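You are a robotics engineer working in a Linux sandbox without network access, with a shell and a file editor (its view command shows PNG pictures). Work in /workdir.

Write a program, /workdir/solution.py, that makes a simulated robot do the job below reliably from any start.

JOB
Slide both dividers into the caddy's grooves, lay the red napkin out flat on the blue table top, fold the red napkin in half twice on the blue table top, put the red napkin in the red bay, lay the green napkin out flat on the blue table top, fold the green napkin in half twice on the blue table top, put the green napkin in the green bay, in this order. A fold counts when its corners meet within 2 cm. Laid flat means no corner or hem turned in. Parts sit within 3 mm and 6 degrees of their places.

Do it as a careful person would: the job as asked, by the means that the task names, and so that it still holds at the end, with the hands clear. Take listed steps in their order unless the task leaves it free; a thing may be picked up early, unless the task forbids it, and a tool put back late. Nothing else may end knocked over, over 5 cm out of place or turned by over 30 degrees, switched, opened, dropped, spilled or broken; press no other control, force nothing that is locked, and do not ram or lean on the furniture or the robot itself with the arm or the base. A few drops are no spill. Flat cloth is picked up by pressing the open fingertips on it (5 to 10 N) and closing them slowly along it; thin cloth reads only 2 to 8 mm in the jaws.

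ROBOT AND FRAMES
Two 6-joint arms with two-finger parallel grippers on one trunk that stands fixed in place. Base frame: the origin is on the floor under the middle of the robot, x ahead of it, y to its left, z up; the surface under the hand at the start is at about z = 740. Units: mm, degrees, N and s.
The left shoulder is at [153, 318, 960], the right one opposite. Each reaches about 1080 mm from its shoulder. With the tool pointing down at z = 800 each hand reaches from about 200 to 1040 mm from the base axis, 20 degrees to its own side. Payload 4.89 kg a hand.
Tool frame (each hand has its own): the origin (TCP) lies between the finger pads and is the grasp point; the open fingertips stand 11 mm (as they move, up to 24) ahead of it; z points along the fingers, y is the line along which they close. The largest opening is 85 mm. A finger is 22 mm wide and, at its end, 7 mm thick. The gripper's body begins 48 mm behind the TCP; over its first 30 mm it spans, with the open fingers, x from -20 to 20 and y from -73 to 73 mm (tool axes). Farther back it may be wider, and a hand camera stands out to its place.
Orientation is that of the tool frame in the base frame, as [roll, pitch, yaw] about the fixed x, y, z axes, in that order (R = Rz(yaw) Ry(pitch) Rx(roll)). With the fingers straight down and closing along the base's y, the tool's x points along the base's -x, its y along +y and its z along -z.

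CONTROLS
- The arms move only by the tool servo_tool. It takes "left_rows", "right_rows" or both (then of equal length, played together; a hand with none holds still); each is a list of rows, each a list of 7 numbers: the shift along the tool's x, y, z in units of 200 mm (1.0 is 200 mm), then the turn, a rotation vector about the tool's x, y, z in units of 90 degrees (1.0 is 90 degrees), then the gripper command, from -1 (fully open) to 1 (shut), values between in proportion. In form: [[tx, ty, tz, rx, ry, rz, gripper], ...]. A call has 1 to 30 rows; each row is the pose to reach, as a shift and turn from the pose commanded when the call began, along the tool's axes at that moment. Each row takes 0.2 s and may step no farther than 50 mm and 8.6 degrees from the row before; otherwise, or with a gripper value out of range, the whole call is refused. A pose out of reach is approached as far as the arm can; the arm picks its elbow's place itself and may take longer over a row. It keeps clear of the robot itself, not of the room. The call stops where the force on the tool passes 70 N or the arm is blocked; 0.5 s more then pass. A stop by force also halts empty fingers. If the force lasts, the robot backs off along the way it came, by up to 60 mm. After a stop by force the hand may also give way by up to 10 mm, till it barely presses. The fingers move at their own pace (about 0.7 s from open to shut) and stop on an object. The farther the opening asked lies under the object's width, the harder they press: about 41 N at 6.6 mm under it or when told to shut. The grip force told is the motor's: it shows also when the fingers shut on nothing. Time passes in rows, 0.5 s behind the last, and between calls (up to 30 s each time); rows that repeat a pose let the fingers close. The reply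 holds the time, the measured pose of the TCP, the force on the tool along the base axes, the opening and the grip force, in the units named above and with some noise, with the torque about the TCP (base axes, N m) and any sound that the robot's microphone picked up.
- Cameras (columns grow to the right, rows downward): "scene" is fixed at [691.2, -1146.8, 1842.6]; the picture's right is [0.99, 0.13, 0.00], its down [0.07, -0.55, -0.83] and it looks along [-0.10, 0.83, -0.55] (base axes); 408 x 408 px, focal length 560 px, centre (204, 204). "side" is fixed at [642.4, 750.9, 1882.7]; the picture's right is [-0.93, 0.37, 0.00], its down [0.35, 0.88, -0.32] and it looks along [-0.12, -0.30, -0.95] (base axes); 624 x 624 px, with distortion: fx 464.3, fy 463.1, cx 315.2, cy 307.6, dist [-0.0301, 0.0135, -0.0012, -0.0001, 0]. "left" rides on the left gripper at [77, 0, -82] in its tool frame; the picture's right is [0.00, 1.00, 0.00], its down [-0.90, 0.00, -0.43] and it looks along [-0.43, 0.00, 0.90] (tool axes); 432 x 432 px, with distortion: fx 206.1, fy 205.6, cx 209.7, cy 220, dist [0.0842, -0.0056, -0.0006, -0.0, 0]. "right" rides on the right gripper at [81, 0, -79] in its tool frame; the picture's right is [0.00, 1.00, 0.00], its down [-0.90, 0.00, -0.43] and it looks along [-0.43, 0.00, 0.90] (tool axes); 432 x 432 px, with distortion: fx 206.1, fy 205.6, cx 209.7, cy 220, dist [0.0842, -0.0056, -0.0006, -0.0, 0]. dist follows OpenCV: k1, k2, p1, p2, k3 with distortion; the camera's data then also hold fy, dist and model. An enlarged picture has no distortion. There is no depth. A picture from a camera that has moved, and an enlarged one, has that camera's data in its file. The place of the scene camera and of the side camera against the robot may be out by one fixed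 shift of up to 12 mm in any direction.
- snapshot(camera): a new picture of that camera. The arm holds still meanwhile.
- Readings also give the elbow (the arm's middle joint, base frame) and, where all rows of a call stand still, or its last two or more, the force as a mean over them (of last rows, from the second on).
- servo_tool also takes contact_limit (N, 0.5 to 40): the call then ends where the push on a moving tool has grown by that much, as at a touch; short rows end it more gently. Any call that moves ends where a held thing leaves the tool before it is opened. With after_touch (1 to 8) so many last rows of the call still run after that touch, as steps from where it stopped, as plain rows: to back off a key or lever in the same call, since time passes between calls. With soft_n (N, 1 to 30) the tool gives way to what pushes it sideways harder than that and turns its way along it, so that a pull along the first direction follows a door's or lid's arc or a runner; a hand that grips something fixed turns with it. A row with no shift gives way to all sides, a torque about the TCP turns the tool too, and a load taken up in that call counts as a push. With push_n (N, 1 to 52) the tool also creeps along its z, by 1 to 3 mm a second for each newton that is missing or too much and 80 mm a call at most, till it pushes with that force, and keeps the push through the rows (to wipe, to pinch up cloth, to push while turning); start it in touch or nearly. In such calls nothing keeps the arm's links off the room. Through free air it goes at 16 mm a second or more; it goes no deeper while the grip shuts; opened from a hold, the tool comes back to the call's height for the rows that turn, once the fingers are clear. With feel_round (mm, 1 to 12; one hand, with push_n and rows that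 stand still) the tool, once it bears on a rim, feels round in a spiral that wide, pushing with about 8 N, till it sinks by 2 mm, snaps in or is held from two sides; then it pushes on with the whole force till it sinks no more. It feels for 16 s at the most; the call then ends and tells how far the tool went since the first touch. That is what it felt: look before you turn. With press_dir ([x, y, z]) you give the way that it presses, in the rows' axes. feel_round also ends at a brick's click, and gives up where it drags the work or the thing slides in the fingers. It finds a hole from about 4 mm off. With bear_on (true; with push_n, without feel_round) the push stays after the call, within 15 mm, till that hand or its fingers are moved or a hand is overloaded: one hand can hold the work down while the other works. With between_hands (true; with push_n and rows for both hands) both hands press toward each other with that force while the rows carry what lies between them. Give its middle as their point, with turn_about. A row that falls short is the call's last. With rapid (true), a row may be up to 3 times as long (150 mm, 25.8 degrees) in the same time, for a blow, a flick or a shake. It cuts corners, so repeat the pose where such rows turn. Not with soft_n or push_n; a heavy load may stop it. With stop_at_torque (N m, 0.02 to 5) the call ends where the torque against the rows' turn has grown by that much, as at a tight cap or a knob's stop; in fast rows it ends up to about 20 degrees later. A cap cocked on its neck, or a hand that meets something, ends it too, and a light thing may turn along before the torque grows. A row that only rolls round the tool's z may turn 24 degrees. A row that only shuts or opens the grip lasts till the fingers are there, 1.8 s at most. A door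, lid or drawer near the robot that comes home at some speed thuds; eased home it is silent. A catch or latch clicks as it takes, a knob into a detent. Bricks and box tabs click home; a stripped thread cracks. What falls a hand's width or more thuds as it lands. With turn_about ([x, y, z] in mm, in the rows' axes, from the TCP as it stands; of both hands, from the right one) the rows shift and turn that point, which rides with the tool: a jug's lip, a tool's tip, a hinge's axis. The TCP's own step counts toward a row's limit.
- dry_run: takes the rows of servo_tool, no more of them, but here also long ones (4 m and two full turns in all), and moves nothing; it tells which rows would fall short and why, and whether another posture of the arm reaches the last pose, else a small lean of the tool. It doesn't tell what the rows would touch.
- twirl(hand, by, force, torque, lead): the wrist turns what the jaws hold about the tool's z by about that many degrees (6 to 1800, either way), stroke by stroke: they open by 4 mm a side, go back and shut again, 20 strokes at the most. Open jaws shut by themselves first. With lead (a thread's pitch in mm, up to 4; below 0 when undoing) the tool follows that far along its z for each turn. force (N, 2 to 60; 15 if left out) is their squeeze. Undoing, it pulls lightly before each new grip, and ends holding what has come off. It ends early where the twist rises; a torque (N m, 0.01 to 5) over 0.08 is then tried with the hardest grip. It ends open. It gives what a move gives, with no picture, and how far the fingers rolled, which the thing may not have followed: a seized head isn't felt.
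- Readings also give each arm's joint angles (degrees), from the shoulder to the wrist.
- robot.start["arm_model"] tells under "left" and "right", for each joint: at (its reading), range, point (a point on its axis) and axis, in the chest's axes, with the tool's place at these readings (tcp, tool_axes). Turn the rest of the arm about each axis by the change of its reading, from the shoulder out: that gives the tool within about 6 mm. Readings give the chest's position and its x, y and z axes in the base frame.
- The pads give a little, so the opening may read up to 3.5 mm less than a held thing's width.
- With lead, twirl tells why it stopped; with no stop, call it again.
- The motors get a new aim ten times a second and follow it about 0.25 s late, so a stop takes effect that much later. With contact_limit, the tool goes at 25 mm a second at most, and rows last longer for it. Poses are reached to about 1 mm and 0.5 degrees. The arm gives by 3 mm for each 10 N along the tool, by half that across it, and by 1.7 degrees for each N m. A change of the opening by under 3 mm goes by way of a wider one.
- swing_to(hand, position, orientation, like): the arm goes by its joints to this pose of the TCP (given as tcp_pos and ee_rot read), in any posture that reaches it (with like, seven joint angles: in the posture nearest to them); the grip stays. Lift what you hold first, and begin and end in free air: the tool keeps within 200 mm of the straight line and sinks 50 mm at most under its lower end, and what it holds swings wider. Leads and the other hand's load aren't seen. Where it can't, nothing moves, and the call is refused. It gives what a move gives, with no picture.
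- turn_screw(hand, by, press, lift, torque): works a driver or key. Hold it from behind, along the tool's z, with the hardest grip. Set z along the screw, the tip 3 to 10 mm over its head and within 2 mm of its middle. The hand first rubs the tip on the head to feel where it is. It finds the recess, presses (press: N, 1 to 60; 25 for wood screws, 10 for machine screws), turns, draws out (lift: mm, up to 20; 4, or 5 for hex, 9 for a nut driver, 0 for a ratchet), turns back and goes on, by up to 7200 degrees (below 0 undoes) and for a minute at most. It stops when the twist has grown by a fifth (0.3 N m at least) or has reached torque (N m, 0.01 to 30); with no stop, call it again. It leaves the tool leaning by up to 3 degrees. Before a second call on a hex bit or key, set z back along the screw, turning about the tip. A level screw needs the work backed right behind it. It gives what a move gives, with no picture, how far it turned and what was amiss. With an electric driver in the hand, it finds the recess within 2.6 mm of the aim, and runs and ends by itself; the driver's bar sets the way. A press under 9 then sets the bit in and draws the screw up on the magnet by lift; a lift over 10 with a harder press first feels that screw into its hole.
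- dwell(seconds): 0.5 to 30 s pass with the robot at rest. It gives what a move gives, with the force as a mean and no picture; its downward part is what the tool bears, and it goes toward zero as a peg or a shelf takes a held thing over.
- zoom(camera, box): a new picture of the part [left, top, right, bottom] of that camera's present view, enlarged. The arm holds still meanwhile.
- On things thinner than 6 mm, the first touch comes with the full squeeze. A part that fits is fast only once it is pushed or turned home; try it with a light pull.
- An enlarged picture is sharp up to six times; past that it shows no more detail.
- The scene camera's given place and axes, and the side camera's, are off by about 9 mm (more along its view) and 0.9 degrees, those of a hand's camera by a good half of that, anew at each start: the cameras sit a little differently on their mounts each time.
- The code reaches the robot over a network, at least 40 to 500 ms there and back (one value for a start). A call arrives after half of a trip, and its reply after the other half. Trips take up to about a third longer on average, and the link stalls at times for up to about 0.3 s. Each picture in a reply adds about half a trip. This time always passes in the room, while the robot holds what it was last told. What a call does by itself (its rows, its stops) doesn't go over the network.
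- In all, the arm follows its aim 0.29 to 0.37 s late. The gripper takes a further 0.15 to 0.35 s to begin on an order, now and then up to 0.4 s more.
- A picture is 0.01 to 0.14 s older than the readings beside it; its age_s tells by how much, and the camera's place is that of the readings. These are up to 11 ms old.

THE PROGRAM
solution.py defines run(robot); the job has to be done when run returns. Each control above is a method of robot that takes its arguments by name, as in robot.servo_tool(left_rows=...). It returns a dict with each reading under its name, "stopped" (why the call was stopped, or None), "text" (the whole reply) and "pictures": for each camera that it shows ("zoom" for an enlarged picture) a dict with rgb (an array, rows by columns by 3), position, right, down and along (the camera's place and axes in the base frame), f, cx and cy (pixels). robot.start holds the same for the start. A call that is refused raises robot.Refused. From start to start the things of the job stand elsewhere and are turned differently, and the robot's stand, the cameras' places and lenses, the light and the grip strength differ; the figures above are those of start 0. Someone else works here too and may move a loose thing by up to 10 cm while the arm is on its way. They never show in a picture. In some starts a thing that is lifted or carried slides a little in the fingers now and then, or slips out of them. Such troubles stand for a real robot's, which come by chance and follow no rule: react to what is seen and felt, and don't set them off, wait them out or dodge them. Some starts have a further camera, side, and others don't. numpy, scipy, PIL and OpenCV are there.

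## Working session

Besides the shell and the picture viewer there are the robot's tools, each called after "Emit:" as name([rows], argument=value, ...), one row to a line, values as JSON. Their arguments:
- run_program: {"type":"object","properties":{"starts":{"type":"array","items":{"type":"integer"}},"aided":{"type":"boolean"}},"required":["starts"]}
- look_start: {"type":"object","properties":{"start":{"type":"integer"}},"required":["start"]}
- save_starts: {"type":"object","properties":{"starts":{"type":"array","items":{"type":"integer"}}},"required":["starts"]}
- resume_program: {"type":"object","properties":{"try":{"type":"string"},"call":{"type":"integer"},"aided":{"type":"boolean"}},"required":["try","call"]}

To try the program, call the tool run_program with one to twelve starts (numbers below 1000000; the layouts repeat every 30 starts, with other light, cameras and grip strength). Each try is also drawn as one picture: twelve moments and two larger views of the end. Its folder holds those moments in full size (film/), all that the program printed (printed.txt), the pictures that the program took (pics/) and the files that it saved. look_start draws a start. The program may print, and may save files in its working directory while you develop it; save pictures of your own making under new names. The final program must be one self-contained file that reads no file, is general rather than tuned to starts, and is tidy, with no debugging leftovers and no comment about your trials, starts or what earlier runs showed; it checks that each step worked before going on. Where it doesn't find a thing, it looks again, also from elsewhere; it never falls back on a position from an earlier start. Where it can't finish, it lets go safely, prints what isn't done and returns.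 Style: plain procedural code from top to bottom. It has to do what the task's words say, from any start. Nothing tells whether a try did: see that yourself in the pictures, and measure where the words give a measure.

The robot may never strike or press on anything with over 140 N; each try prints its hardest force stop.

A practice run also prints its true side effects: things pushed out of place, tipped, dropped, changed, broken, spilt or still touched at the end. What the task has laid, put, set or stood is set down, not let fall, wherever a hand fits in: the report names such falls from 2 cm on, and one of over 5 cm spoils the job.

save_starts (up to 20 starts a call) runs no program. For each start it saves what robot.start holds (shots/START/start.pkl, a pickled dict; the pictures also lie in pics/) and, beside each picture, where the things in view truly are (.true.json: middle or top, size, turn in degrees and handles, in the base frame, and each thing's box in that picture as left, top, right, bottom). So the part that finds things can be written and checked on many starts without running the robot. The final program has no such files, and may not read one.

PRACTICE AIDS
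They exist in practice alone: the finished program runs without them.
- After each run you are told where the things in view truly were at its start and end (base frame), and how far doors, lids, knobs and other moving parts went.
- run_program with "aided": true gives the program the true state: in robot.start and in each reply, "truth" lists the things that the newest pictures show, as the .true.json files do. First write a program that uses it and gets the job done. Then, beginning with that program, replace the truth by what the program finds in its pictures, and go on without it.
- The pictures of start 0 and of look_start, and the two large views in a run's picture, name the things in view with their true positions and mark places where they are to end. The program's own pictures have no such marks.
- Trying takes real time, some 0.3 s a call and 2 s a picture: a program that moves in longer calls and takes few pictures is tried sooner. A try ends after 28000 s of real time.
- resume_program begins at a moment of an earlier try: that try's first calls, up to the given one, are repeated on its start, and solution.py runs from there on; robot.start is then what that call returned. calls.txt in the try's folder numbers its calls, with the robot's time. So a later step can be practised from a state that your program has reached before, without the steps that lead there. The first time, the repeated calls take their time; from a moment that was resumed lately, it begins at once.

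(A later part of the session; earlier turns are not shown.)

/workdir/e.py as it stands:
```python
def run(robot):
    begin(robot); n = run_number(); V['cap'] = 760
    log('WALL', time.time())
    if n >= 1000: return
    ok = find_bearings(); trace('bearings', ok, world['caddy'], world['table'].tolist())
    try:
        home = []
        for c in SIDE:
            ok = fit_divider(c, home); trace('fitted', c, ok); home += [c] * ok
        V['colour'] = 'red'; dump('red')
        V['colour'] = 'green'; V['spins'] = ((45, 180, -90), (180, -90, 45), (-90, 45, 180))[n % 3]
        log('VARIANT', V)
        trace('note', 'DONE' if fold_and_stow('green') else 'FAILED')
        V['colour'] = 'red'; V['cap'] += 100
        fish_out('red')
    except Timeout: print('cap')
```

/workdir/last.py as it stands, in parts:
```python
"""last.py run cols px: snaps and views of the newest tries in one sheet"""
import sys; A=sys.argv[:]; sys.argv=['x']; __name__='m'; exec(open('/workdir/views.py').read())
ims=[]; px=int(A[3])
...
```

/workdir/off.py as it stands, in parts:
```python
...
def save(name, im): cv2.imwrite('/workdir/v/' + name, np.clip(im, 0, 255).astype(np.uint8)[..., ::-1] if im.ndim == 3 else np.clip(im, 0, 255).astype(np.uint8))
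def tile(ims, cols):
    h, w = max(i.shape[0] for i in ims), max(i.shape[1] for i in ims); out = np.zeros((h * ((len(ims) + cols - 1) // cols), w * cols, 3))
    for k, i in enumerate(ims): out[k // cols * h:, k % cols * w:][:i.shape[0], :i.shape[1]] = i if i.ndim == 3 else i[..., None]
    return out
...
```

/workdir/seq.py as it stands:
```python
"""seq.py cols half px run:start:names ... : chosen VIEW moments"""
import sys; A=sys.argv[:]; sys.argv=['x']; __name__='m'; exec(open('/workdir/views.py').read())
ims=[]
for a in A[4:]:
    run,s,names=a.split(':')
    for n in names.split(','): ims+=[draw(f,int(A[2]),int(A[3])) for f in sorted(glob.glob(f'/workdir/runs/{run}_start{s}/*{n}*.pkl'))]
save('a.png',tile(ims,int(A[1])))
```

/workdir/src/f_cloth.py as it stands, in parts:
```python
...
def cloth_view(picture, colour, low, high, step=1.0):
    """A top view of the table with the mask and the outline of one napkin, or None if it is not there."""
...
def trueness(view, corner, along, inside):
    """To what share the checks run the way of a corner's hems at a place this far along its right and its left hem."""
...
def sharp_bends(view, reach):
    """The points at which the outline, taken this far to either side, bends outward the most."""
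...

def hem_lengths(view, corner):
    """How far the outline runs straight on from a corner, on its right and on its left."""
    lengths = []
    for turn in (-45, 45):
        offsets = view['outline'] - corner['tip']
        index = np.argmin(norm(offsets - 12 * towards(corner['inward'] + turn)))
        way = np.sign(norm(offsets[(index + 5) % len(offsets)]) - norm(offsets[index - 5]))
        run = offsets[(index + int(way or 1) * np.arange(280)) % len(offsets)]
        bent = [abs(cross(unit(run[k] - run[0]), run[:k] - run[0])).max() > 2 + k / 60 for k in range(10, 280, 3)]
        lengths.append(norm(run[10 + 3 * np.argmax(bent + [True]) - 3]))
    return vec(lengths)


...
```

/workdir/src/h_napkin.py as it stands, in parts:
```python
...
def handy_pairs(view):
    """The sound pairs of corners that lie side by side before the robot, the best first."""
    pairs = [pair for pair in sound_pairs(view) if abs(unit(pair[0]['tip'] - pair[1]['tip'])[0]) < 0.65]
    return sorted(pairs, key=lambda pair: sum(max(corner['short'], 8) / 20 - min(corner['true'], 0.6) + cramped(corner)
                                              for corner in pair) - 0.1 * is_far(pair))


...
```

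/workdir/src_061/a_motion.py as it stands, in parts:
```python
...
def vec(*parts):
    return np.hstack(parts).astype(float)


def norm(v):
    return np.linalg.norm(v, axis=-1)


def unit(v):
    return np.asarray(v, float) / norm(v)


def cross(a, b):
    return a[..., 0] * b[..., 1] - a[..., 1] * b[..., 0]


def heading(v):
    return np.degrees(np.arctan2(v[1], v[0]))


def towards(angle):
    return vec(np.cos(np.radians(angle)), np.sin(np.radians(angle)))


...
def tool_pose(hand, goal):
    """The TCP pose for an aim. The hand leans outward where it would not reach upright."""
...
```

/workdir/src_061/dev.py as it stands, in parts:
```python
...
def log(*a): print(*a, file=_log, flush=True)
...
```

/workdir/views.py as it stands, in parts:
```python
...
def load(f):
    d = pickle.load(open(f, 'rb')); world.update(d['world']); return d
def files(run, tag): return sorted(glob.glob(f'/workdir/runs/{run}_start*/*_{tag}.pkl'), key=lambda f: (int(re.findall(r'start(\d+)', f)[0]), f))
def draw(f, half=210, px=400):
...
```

View /workdir/v/a.png

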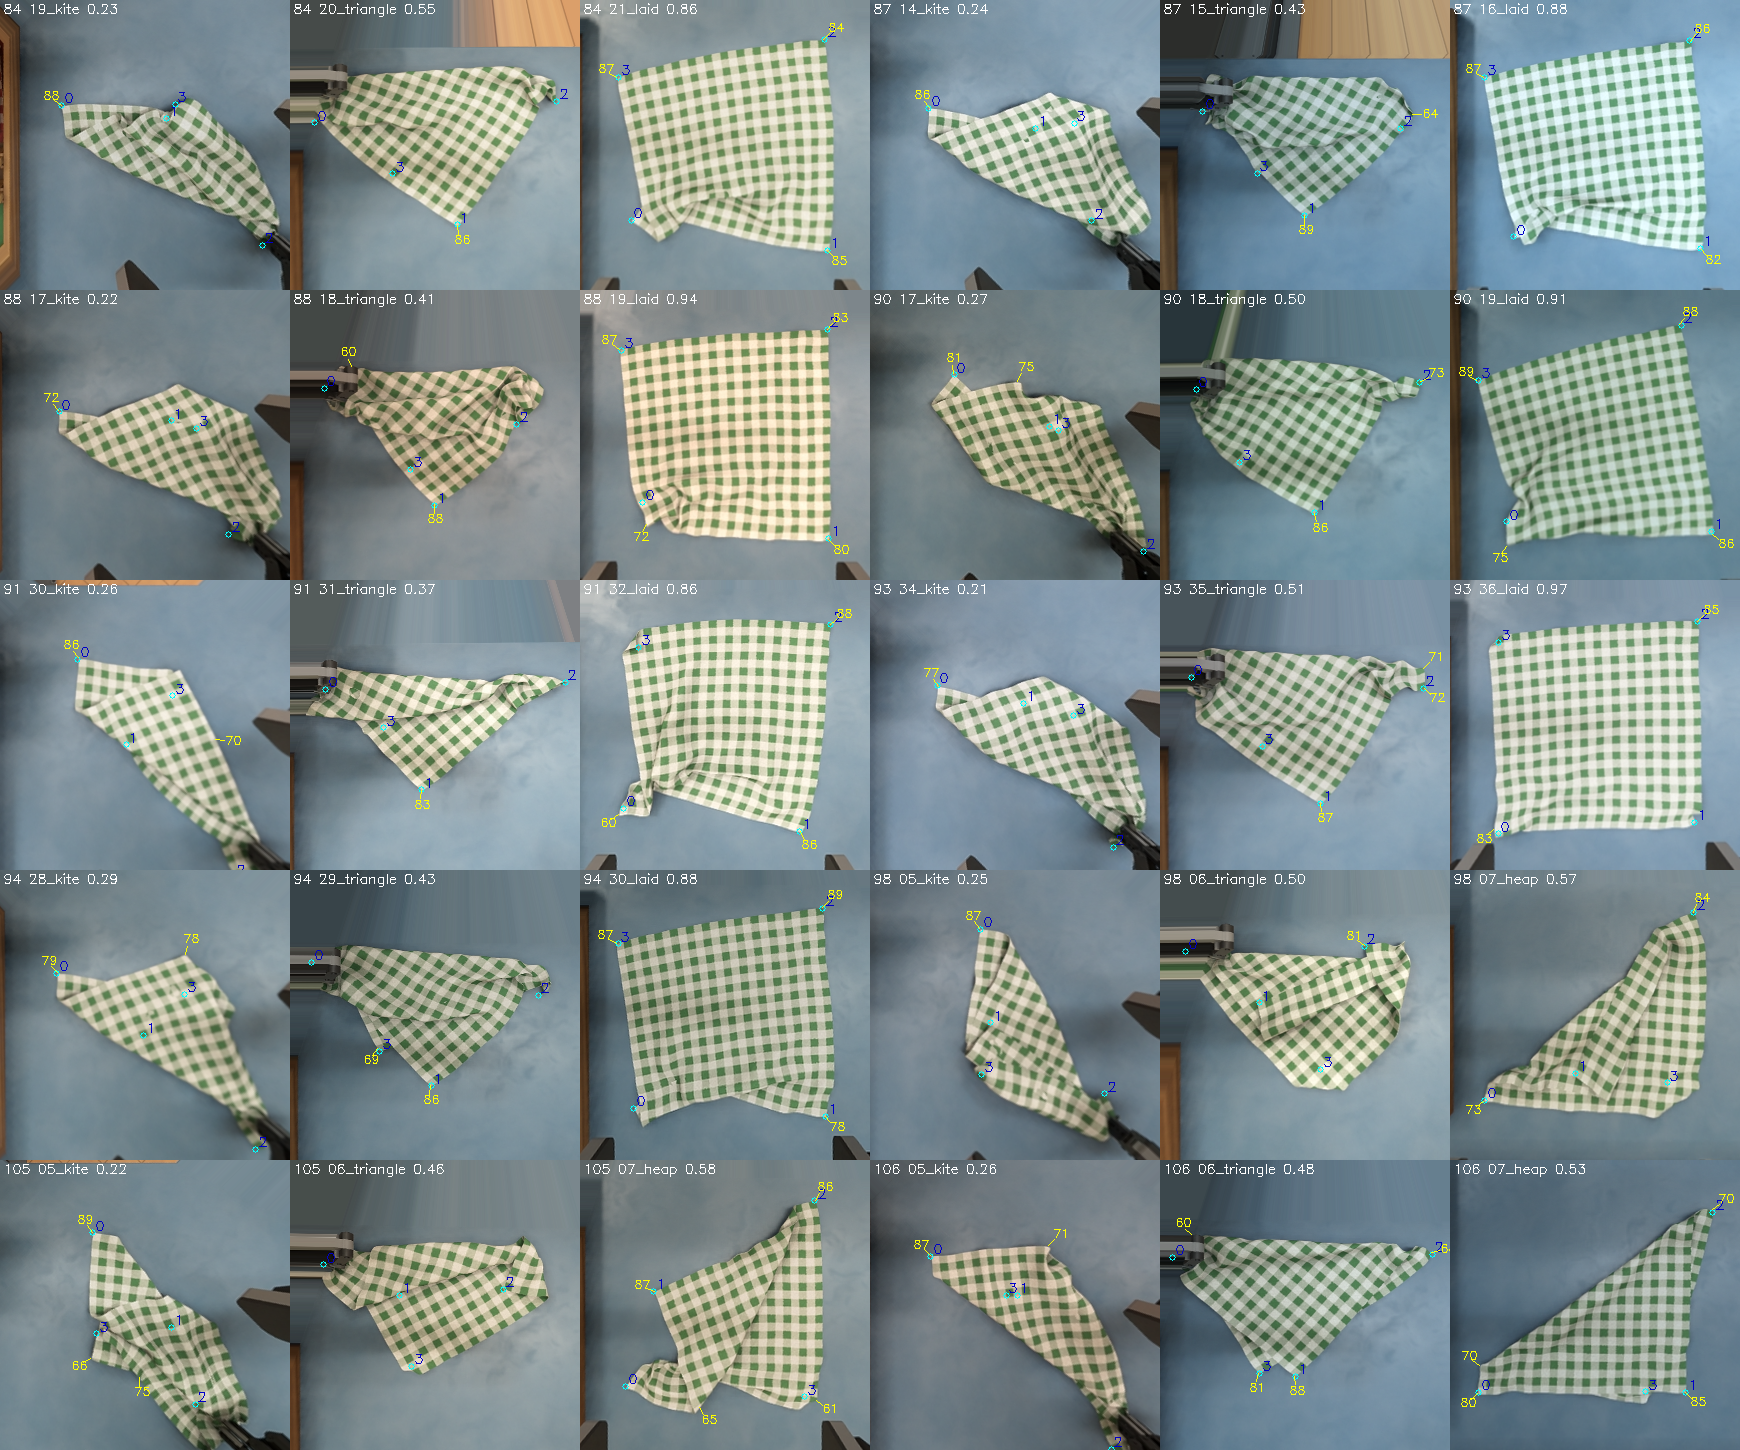

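```bash
cd /workdir; python3 seq.py 7 200 250 062:98:07_heap,08_dr,09_kite,10_kite,11_kite,12_kite,13_tri 062:101:03_heap,04_kite,07_kite,09_kite,10_tri,11_heap,12_kite 062:104:07_heap,08_kite,10_kite,11_tri,12_heap,13_kite,16_tri 062:105:07_heap,08_kite,10_kite,11_kite,13_kite,14_kite,18_heap 062:99:03_kite,05_kite,06_kite,07_tri,08_heap,09_kite,12_kite 062:106:07_heap,08_kite,10_kite,11_heap,12_kite,14_kite,17_kite
```

```text
(no output)
```

View /workdir/v/a.png

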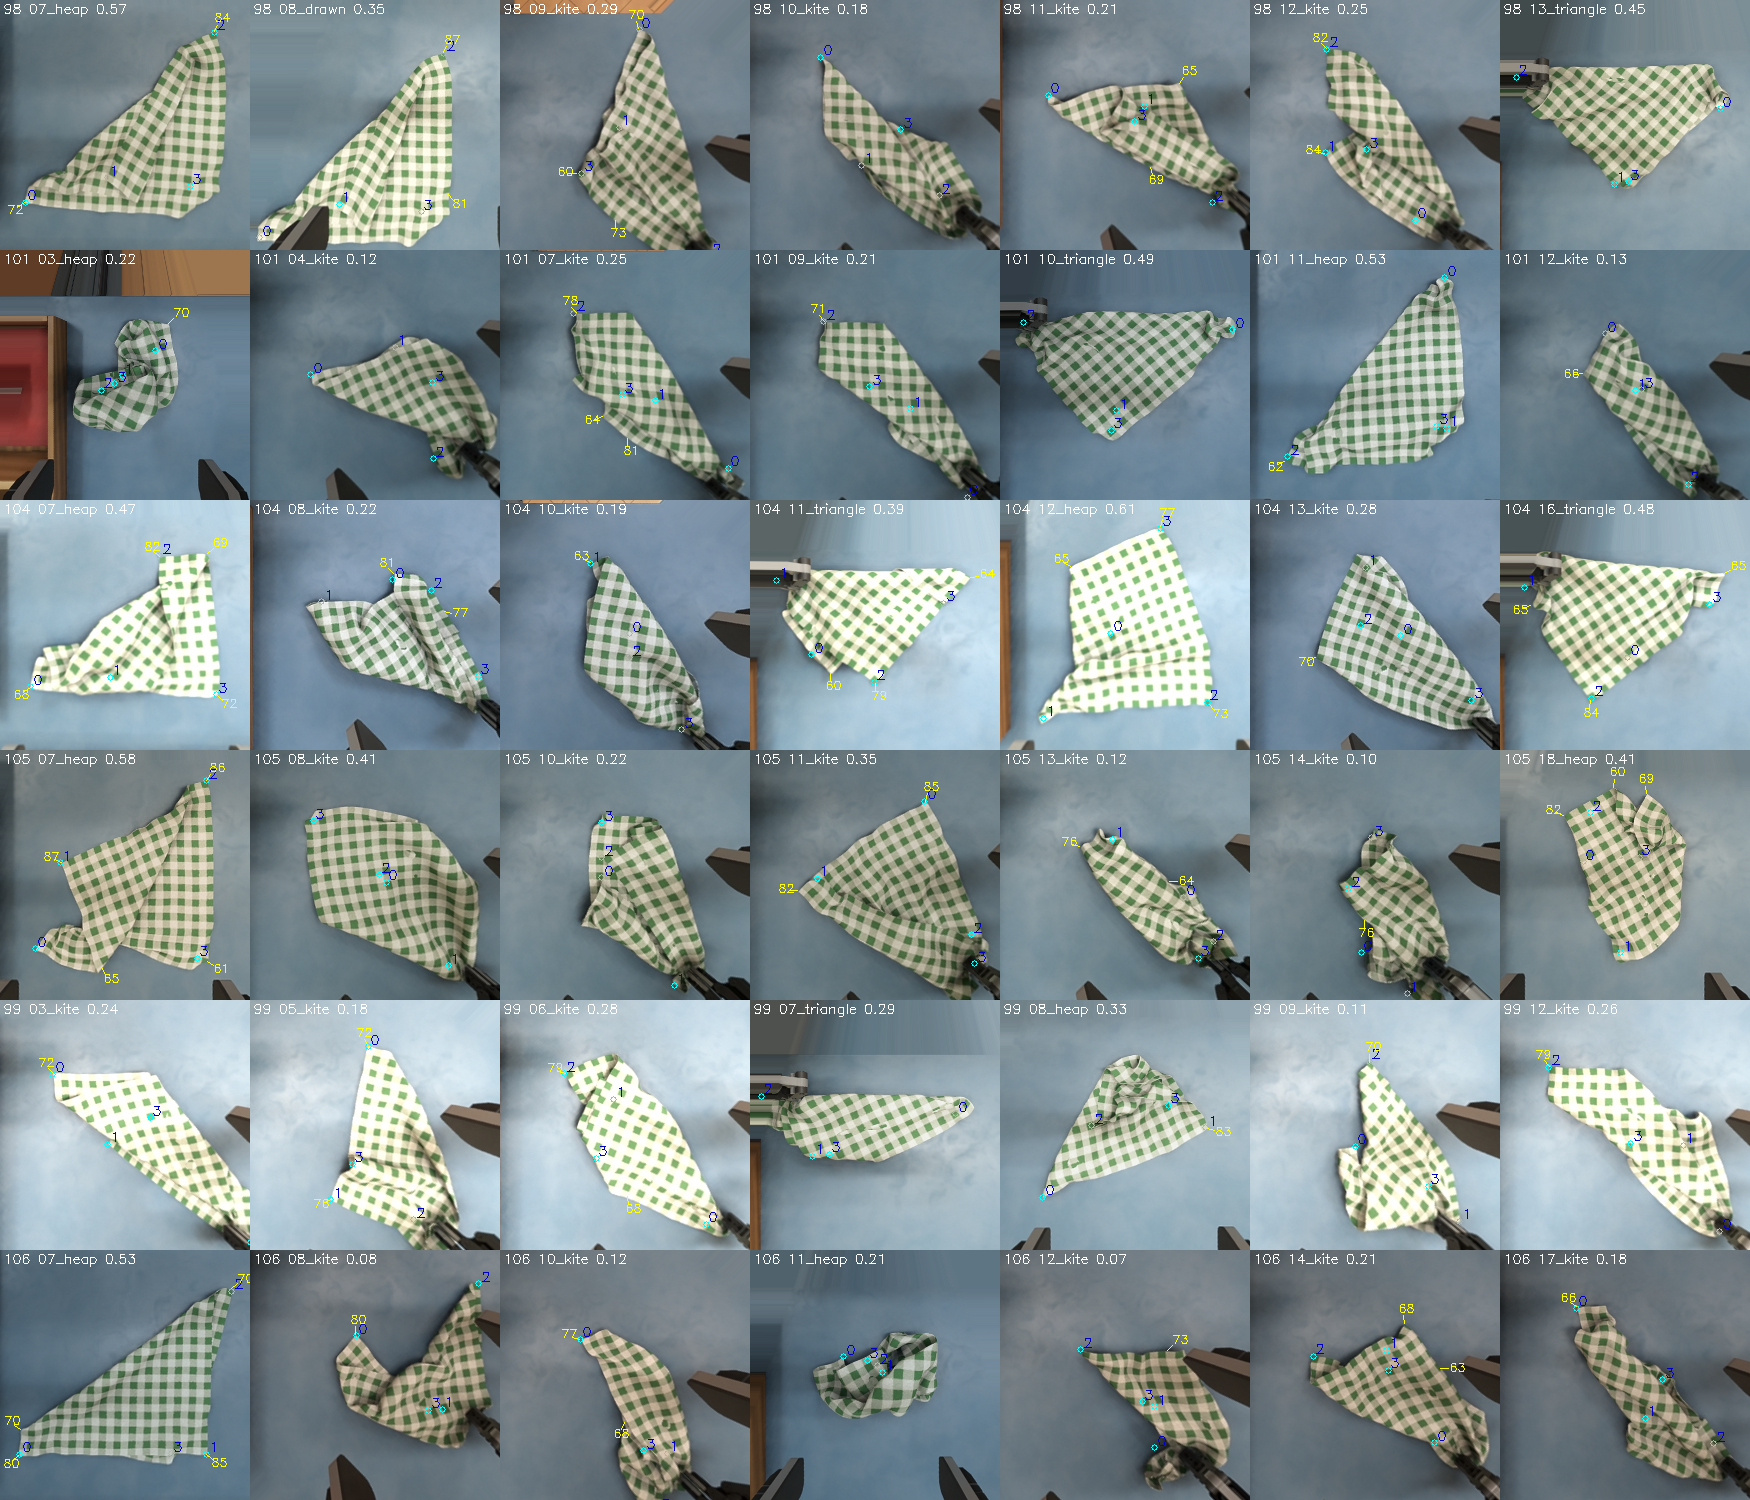

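```bash
cd /workdir; for s in 062_start101 062_start107; do grep -A8 "g16/52/45" runs/$s/log.txt | head -9 | cut -c1-230; done; grep -A8 "g16/52/45" runs/061_start85/log.txt | head -9 | cut -c1-230; for s in 98 101 104 105 106; do echo "== $s"; grep -A12 "apexes" runs/062_start$s/log.txt | grep -E "apexes|shut|again|carried" | cut -c1-260 | head -12; done; python3 - <<'EOF'
import glob,re
for f in sorted(glob.glob('/workdir/runs/06[12]_start*/log.txt')):
    L=open(f).read().split('\n')
    g=[re.findall(r"([\d.]+)\)\}",l)[0] for l in L if ' shut ' in l]
    print(f.split('/')[-2], 'grip', g[:3], 'slips', sum('left the tool' in l for l in L[:60]), end=' | ')
EOF
```

```text
219 [448] note g16/52/45
230 [472] shut {'left': (1.3, 6.1, 1.6, 24.9)}
       ([[695, 791, 761], [682, 703, 741], [638, 533, 741], [747, 727, 745]], 0.3, 785.0)
   STOP 241.8 stopped in row 22 (left hand): the held thing left the tool; the commanded pose is now the measured one | 
242 [532] carried {'left': ([433.0, 262.0, 1140.0], 0.0)}
       ([[408, 295, 743], [448, 242, 741], [471, 208, 759], [461, 230, 741]], 0.2, 803.0)
242 [532] put down [] []
255 [547] VIEW 03_heap 0.22 [([364.0, 316.0], -44, 0.72)]
       ([[408, 295, 743], [448, 242, 741], [471, 208, 759], [461, 230, 741]], 0.2, 803.0)
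188 [356] note g16/52/45
200 [381] shut {'left': (2.4, 7.1, 1.6, 41.9)}
       ([[694, 792, 761], [682, 703, 741], [641, 531, 741], [748, 726, 746]], 0.31, 785.0)
   STOP 206.4 stopped in row 29 (left hand): the held thing left the tool; the commanded pose is now the measured one | 
206 [415] carried {'left': ([571.0, 420.0, 1145.0], 0.0)}
       ([[625, 437, 741], [627, 485, 766], [659, 501, 741], [534, 453, 742]], 0.19, 812.0)
206 [415] put down [] []
218 [433] VIEW 03_heap 0.23 [([510.0, 465.0], -40, 0.8)]
       ([[625, 437, 741], [628, 485, 764], [660, 500, 741], [534, 453, 742]], 0.19, 812.0)
437 [1281] note g16/52/45
449 [1313] shut {'left': (2.9, 8.5, 1.7, 35.9)}
       ([[694, 791, 761], [682, 703, 741], [646, 528, 741], [748, 726, 746]], 0.3, 785.0)
   STOP 458.1 stopped in row 9 (left hand): the held thing left the tool; the commanded pose is now the measured one | 
458 [1385] carried {'left': ([410.0, 239.0, 1141.0], 0.0)}
       ([[395, 221, 741], [394, 223, 749], [534, 266, 741], [449, 276, 741]], 0.24, 792.0)
458 [1385] put down [] []
469 [1401] VIEW 18_heap 0.26 [([534.0, 265.0], 133, 0.91)]
       ([[395, 221, 741], [394, 223, 749], [534, 266, 741], [449, 276, 741]], 0.24, 792.0)
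== 98
321 [853] apexes [{'tip': array([591.7, 381.1]), 'inward': -165.27217034229594, 'short': 8.770653526416888, 'skew': 0.5305168231510402}]
332 [895] shut {'left': (2.4, 6.6, 2.0, 38.8)}
335 [914] carried {'left': ([400.0, 463.0, 1060.0], 2.0), 'right': ([400.0, 267.0, 1060.0], 1.8)}
343 [968] carried {'left': ([737.0, 463.0, 746.0], 2.0), 'right': ([737.0, 267.0, 746.0], 1.8)}
562 [1882] apexes [{'tip': array([568.3, 351.5]), 'inward': 178.22951411583742, 'short': 16.304739209124484, 'skew': 0.11525388455725004}]
571 [1920] shut {'left': (2.0, 4.7, 2.4, 38.2)}
574 [1941] carried {'left': ([400.0, 463.0, 1060.0], 2.4), 'right': ([400.0, 267.0, 1060.0], 1.7)}
584 [1990] carried {'left': ([734.0, 463.0, 746.0], 2.4), 'right': ([734.0, 267.0, 746.0], 1.7)}
== 101
474 [1552] apexes [{'tip': array([577.5, 325.6]), 'inward': 172.92817856618817, 'short': 14.500286490595803, 'skew': 0.07707572017945515}]
484 [1588] shut {'left': (0.6, 4.6, 2.4, 25.8)}
487 [1608] carried {'left': ([400.0, 463.0, 1060.0], 2.4), 'right': ([400.0, 267.0, 1060.0], 1.7)}
495 [1657] carried {'left': ([734.0, 463.0, 746.0], 2.4), 'right': ([734.0, 267.0, 746.0], 1.7)}
== 104
354 [896] apexes [{'tip': array([556.9, 353.5]), 'inward': -172.75920911076716, 'score': 0.7464096496435053}, {'tip': array([557.9, 353.9]), 'inward': -173.67635564960224, 'short': 3.2167973369337743, 'skew': 0.06765047406001816}]
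363 [939] shut {'left': (1.4, 2.9, 1.8, 27.3)}
366 [962] carried {'left': ([400.0, 463.0, 1060.0], 1.8), 'right': ([400.0, 267.0, 1060.0], 2.1)}
374 [1016] carried {'left': ([737.0, 463.0, 746.0], 1.8), 'right': ([737.0, 267.0, 746.0], 2.1)}
519 [1557] apexes [{'tip': array([546.2, 342. ]), 'inward': -174.4928023907758, 'score': 0.793743418158491}]
530 [1600] shut {'left': (3.3, 10.3, 0.0, 22.4)}
539 [1647] shut {'left': (3.6, 11.4, 1.6, 28.2)}
542 [1672] carried {'left': ([400.0, 463.0, 1060.0], 2.4), 'right': ([400.0, 267.0, 1060.0], 3.5)}
551 [1716] carried {'left': ([737.0, 463.0, 746.0], 1.9), 'right': ([737.0, 267.0, 746.0], 3.5)}
698 [2257] apexes [{'tip': array([577.3, 291.3]), 'inward': 168.9234454789502, 'score': 0.8510115181470322}, {'tip': array([581.5, 291.4]), 'inward': 171.7005271064232, 'short': 5.563976630746861, 'skew': 0.05649556070048394}]
734 [2354] shut {'left': (4.4, 4.3, 6.2, 4.2)}
== 105
296 [840] apexes [{'tip': array([555.1, 310. ]), 'inward': 163.96641242039016, 'short': 12.568455228354809, 'skew': 0.06936648303103096}]
304 [882] shut {'left': (2.8, 7.5, 1.8, 34.2)}
307 [911] carried {'left': ([400.0, 463.0, 1060.0], 1.8), 'right': ([400.0, 267.0, 1060.0], 2.0)}
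315 [957] carried {'left': ([737.0, 463.0, 746.0], 1.8), 'right': ([737.0, 267.0, 746.0], 2.0)}
671 [2633] apexes []
684 [2700] carried {'right': ([760.0, 240.0, 1175.0], 2.8)}
689 [2721] carried {'right': ([416.0, 423.0, 746.0], 2.8)}
723 [2812] shut {'left': (3.2, 7.2, 4.5, 33.7)}
== 106
316 [909] apexes [{'tip': array([550. , 349.3]), 'inward': -177.84264411792935, 'score': 0.8915896161219284}, {'tip': array([546.1, 296.3]), 'inward': 167.77477516604543, 'score': 0.8177777051971246}, {'tip': array([550. , 354.6]), 'inward': -162.8219371677420
325 [945] shut {'left': (3.2, 8.7, 3.8, 3.2)}
327 [957] again {'left': (2.8, 26.9)}
330 [977] carried {'left': ([400.0, 463.0, 1060.0], 2.8), 'right': ([400.0, 267.0, 1060.0], 1.5)}
338 [1033] carried {'left': ([737.0, 463.0, 746.0], 2.8), 'right': ([737.0, 267.0, 746.0], 1.5)}
061_start84 grip ['37.8', '37.6', '37.8'] slips 0 | 061_start85 grip ['36.3', '36.5', '35.4'] slips 0 | 061_start86 grip ['6.5', '35.8', '20.7'] slips 0 | 061_start87 grip ['45.2', '44.7', '6.8'] slips 0 | 061_start88 grip ['39.3', '38.5', '38.4'] slips 0 | 061_start89 grip ['40.8', '40.0', '22.8'] slips 2 | 061_start90 grip ['37.4', '5.6', '36.8'] slips 1 | 061_start91 grip ['42.2', '40.9', '42.0'] slips 0 | 061_start92 grip ['24.3', '18.2', '24.5'] slips 0 | 061_start93 grip ['34.6', '33.4', '34.8'] slips 1 | 061_start94 grip ['22.6', '23.0', '22.6'] slips 1 | 061_start95 grip ['30.4', '30.3', '3.6'] slips 0 | 062_start100 grip ['40.6', '5.4', '40.6'] slips 0 | 062_start101 grip ['8.7', '24.9', '5.7'] slips 1 | 062_start102 grip ['22.8', '2.8', '18.4'] slips 3 | 062_start103 grip ['11.9', '3.0', '21.1'] slips 0 | 062_start104 grip ['27.7', '6.8', '27.6'] slips 0 | 062_start105 grip ['33.7', '33.3', '34.0'] slips 0 | 062_start106 grip ['5.4', '8.3', '4.9']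 slips 0 | 062_start107 grip ['41.6', '41.9', '41.5'] slips 1 | 062_start96 grip ['6.5', '2.0', '3.0'] slips 0 | 062_start97 grip ['11.0', '36.6', '6.8'] slips 2 | 062_start98 grip ['29.8', '39.3', '38.7'] slips 0 | 062_start99 grip ['23.4', '5.4', '23.2'] slips 0 | 
```

```bash
cd /workdir; for s in 103 104; do grep -B6 -A6 "would meet" runs/062_start$s/log.txt | grep -v "^   *(\[" | cut -c1-330 | head -14; done; cat kin.py; cat off.py
```

```text
544 [1693] carried {'left': ([385.0, 469.0, 746.0], 1.6), 'right': ([385.0, 221.0, 746.0], 3.7)}
552 [1727] VIEW 12_triangle 0.43 [([561.0, 254.0], 160, 0.87)]
552 [1727] apexes [{'tip': array([560.9, 254.3]), 'inward': 159.9041519182097, 'score': 0.8711329872703584}, {'tip': array([562.7, 257. ]), 'inward': 160.83217571545234, 'short': 2.809271332171881, 'skew': 0.09961254286150995}]
   STOP 555.4 out of reach | left hand out of reach, approached as far as the arm can: row 14 (row 14: the arm would meet the other arm; short by 8.0 mm and 5.0 degrees)
555 [1744] put down ['right'] []
   STOP 559.6 out of reach | right hand out of reach, approached as far as the arm can: row 4 (row 4: the arm would meet the other arm; short by 38.0 mm and 0.0 degrees)
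   STOP 560.8 out of reach | right hand out of reach, approached as far as the arm can: row 1 (row 1: the arm would meet the other arm; short by 40.0 mm and 0.0 degrees)
573 [1781] VIEW 13_heap 0.44 [([561.0, 255.0], 160, 0.87)]
573 [1781] box (array([417.8, 328.7]), 24.275686264038086, array([204.7, 255.3])) 0.76
573 [1781] note r197
573 [1782] note hems[149. 156.] t0.72/0.76
573 [1782] note g16/52/45
690 [2217] carried {'left': ([385.0, 470.0, 746.0], 2.0), 'right': ([385.0, 220.0, 746.0], 1.9)}
698 [2257] VIEW 16_triangle 0.48 [([577.0, 291.0], 169, 0.85), ([375.0, 506.0], -62, 0.66), ([428.0, 195.0], 114, 0.65)]
698 [2257] apexes [{'tip': array([577.3, 291.3]), 'inward': 168.9234454789502, 'score': 0.8510115181470322}, {'tip': array([581.5, 291.4]), 'inward': 171.7005271064232, 'short': 5.563976630746861, 'skew': 0.05649556070048394}]
   STOP 702.0 out of reach | left hand out of reach, approached as far as the arm can: row 15 (row 15: the arm would meet the other arm; short by 23.0 mm and 0.0 degrees)
702 [2281] put down ['right'] []
   STOP 706.5 out of reach | right hand out of reach, approached as far as the arm can: row 5 (row 5: the arm would meet the other arm; short by 37.0 mm and 0.0 degrees)
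   STOP 707.7 out of reach | right hand out of reach, approached as far as the arm can: row 1 (row 1: the arm would meet the other arm; short by 34.0 mm and 0.0 degrees)
720 [2316] VIEW 17_heap 0.49 [([577.0, 292.0], 170, 0.81)]
720 [2316] box (array([414.2, 327.9]), 36.27890396118164, array([221.3, 250.7])) 0.79
720 [2317] note r124
720 [2317] note hems[183. 185.] t0.66/0.57
720 [2317] note g16/52/45
import numpy as np, pickle
from scipy.spatial.transform import Rotation as Rot
from scipy.optimize import least_squares
M=pickle.load(open('/workdir/shots/0/start.pkl','rb'))['arm_model']
def fk(h,q):
    m=M[h]; R=np.eye(3); t=np.zeros(3); pts=[]
    for i in range(7):
        p=np.array(m['point'][i]); pts.append(R@p+t+[0,0,960])
        Q=Rot.from_rotvec(np.array(m['axis'][i])*np.radians(q[i]-m['at'][i])).as_matrix()
        t=t+R@(p-Q@p); R=R@Q
    return R@m['tcp']+t+[0,0,960], R@np.array(m['tool_axes']).T, np.array(pts)
def ik(h,p,R,q0=None):
    m=M[h]; idx=[0,1,3,4,5,6]; q=np.array(m['at'] if q0 is None else q0,float)
    lo,hi=np.array(m['range'])[idx].T; lo[-1]=-400; hi[-1]=400
    def f(x):
        q[idx]=x; a,B,_=fk(h,q); return np.r_[a-p,Rot.from_matrix(B.T@R).as_rotvec()*300]
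    s=least_squares(f,q[idx].copy(),bounds=(lo,hi)); q[idx]=s.x
    return q.copy(),np.linalg.norm(s.fun),fk(h,q)[2]
import glob, json, sys, cv2, numpy as np
for f in sorted(glob.glob('/workdir/src/[a-z]_*.py')): exec(open(f).read())
def loadpic(f):
    j = json.load(open(f[:-4] + '.json')); j['rgb'] = cv2.imread(f)[..., ::-1].copy(); return camera_data(j)
def zooms(run): return sorted(glob.glob(f'/workdir/runs/{run}/pics/*zoom.png'), key=lambda f: int(f.split('/')[-1].split('_')[0]))
def save(name, im): cv2.imwrite('/workdir/v/' + name, np.clip(im, 0, 255).astype(np.uint8)[..., ::-1] if im.ndim == 3 else np.clip(im, 0, 255).astype(np.uint8))
def tile(ims, cols):
    h, w = max(i.shape[0] for i in ims), max(i.shape[1] for i in ims); out = np.zeros((h * ((len(ims) + cols - 1) // cols), w * cols, 3))
    for k, i in enumerate(ims): out[k // cols * h:, k % cols * w:][:i.shape[0], :i.shape[1]] = i if i.ndim == 3 else i[..., None]
    return out
np.set_printoptions(precision=2, suppress=True, linewidth=170)
```

```bash
cd /workdir; cat > /tmp/k.py <<'EOF'
exec(open('/workdir/off.py').read()); sys.path.insert(0,'/workdir'); import kin
def pts(h,goal):
    P,A=tool_pose(h,vec(goal)); q,e,p=kin.ik(h,P,A); p=np.vstack([p,P-A[:,2]*60]); return p
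def seg(p): return np.vstack([np.linspace(a,b,15) for a,b in zip(p[2:],p[3:])])
def dist(l,r):
    a,b=seg(pts('left',l)),seg(pts('right',r)); d=norm(a[:,None]-b); i,j=np.unravel_index(d.argmin(),d.shape); return d.min().round(),a[i].round(),b[j].round()
print(pts('left',(511,304,760,-101,0,0,42)).round()); print(pts('right',(385,220,746,0,0,0,0)).round())
for l in ((511,304,760,-101),(498,277,800,-110),(491,328,742,-106),(480,240,742,-120)):
    for lean,ll in (((0,0),(0,0)),((0,10),(0,0)),((10,10),(0,0)),((15,0),(0,0)),((15,15),(0,0))):
        print(l,lean,dist(l+ll+(42,),(385,220,746,0)+lean+(0,)))
EOF
python3 /tmp/k.py
```

```text
[[  60.  420.  960.]
 [  66.  282.  960.]
 [  66.  282.  960.]
 [ 202.  419. 1361.]
 [ 406.  427. 1026.]
 [ 411.  300. 1026.]
 [ 511.  304.  926.]
 [ 511.  304.  844.]]
[[  60. -420.  960.]
 [ -49. -336.  960.]
 [ -49. -336.  960.]
 [ 239. -177. 1260.]
 [ 424.   63. 1012.]
 [ 324.  141. 1012.]
 [ 385.  220.  912.]
 [ 385.  220.  830.]]
(511, 304, 760, -101) (0, 0) (np.float64(128.0), array([454., 302., 983.]), array([385., 220., 912.]))
(511, 304, 760, -101) (0, 10) (np.float64(150.0), array([454., 302., 983.]), array([385., 191., 910.]))
(511, 304, 760, -101) (10, 10) (np.float64(165.0), array([440., 301., 998.]), array([356., 191., 907.]))
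(511, 304, 760, -101) (15, 0) (np.float64(156.0), array([ 432.,  301., 1005.]), array([342., 220., 906.]))
(511, 304, 760, -101) (15, 15) (np.float64(182.0), array([511., 304., 844.]), array([364., 199., 824.]))
(498, 277, 800, -110) (0, 0) (np.float64(127.0), array([498., 277., 884.]), array([385., 220., 883.]))
(498, 277, 800, -110) (0, 10) (np.float64(139.0), array([498., 277., 884.]), array([385., 198., 869.]))
(498, 277, 800, -110) (10, 10) (np.float64(155.0), array([498., 277., 884.]), array([367., 202., 845.]))
(498, 277, 800, -110) (15, 0) (np.float64(156.0), array([498., 277., 884.]), array([359., 220., 844.]))
(498, 277, 800, -110) (15, 15) (np.float64(167.0), array([498., 277., 884.]), array([364., 199., 824.]))
(491, 328, 742, -106) (0, 0) (np.float64(125.0), array([434., 322., 965.]), array([385., 220., 912.]))
(491, 328, 742, -106) (0, 10) (np.float64(151.0), array([434., 322., 965.]), array([385., 191., 910.]))
(491, 328, 742, -106) (10, 10) (np.float64(162.0), array([420., 321., 980.]), array([356., 191., 907.]))
(491, 328, 742, -106) (15, 0) (np.float64(147.0), array([413., 320., 987.]), array([342., 220., 906.]))
(491, 328, 742, -106) (15, 15) (np.float64(181.0), array([413., 320., 987.]), array([342., 177., 901.]))
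(480, 240, 742, -120) (0, 0) (np.float64(69.0), array([430., 245., 958.]), array([385., 220., 912.]))
(480, 240, 742, -120) (0, 10) (np.float64(86.0), array([437., 245., 951.]), array([385., 191., 910.]))
(480, 240, 742, -120) (10, 10) (np.float64(104.0), array([423., 246., 965.]), array([356., 191., 907.]))
(480, 240, 742, -120) (15, 0) (np.float64(103.0), array([416., 247., 972.]), array([342., 220., 906.]))
(480, 240, 742, -120) (15, 15) (np.float64(124.0), array([480., 240., 826.]), array([364., 199., 824.]))
```

```bash
cd /workdir; cp -r src src_062; cp e.py e062.py; python3 - <<'EOF'
p='src/f_cloth.py'; s=open(p).read()
new='''def end_at(view, tip):
    """An end of the napkin, with the heading that leads into the cloth from there."""
    near = view['mask'] & (norm(view['places'] - tip) < 80)
    return dict(tip=tip, inward=heading(view['places'][near].mean(0) - tip))


def hem_ends(view):
    """The pairs of ends between which a whole hem lies at the outline, each as left and right when at the far side."""
    border, bends, pairs = view['outline'], sharp_bends(view, 45), []
    for first, last in ((first, last) for first in bends for last in bends):
        stretch = np.roll(border, -first, 0)[:(last - first) % len(border) + 1]
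        hem = stretch[-1] - stretch[0]
        if 225 < norm(hem) < 330 and abs(cross(unit(hem), stretch - stretch[0])).max() < 30:
            ends = stretch[[0, -1]] if cross(hem, view['middle'] - stretch[0]) < 0 else stretch[[-1, 0]]
            corner = dict(tip=ends[0], inward=heading(ends[1] - ends[0]) - 45)
            if np.median([trueness(view, corner, 25, part * norm(hem)) for part in (0.2, 0.35, 0.5, 0.65, 0.8)]) > 0.3:
                pairs.append([end_at(view, tip) for tip in ends])
    return sorted(pairs, key=lambda pair: abs(norm(pair[0]['tip'] - pair[1]['tip']) - 295))


def hem_lengths('''
s=s.replace('def hem_lengths(',new,1); open(p,'w').write(s)
EOF
cat > /tmp/h.py <<'EOF'
import sys; A=sys.argv[1:]; sys.argv=['x']; __name__='m'; exec(open('/workdir/views.py').read())
ims=[]
for f in files('061','heap')+files('062','heap')+files('061','laid')+files('062','laid'):
    d=load(f)
    if not d['box']: continue
    v=cloth_view(d['picture'],d['colour'],*d['box'])
    if not v or not 0.36<v['area']<0.85: continue
    half,px=220,220; im=draw(f,half,px); mid=(v['outline'].min(0)+v['outline'].max(0))/2; P=lambda p: tuple(int(k) for k in ((p[:2]-mid+half)/(2*half/px))[::-1])
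    for k,pair in enumerate(hem_ends(v)):
        ab=abs(unit(pair[0]['tip']-pair[1]['tip'])[0])<0.65
        cv2.line(im,P(pair[0]['tip']),P(pair[1]['tip']),(255,0,255) if ab else (0,0,0),2 if k==0 else 1)
        if ab:
            for c,col in zip(pair,((255,0,0),(0,0,255))): cv2.circle(im,P(c['tip']+60*towards(c['inward'])),5,col,-1)
    if handy_pairs(v): cv2.putText(im,'SOUND',(3,30),0,0.5,(0,255,0),1)
    ims.append(im)
print(len(ims)); save('a.png',tile(ims[:56],8))
EOF
python3 /tmp/h.py
```

```text
52
```

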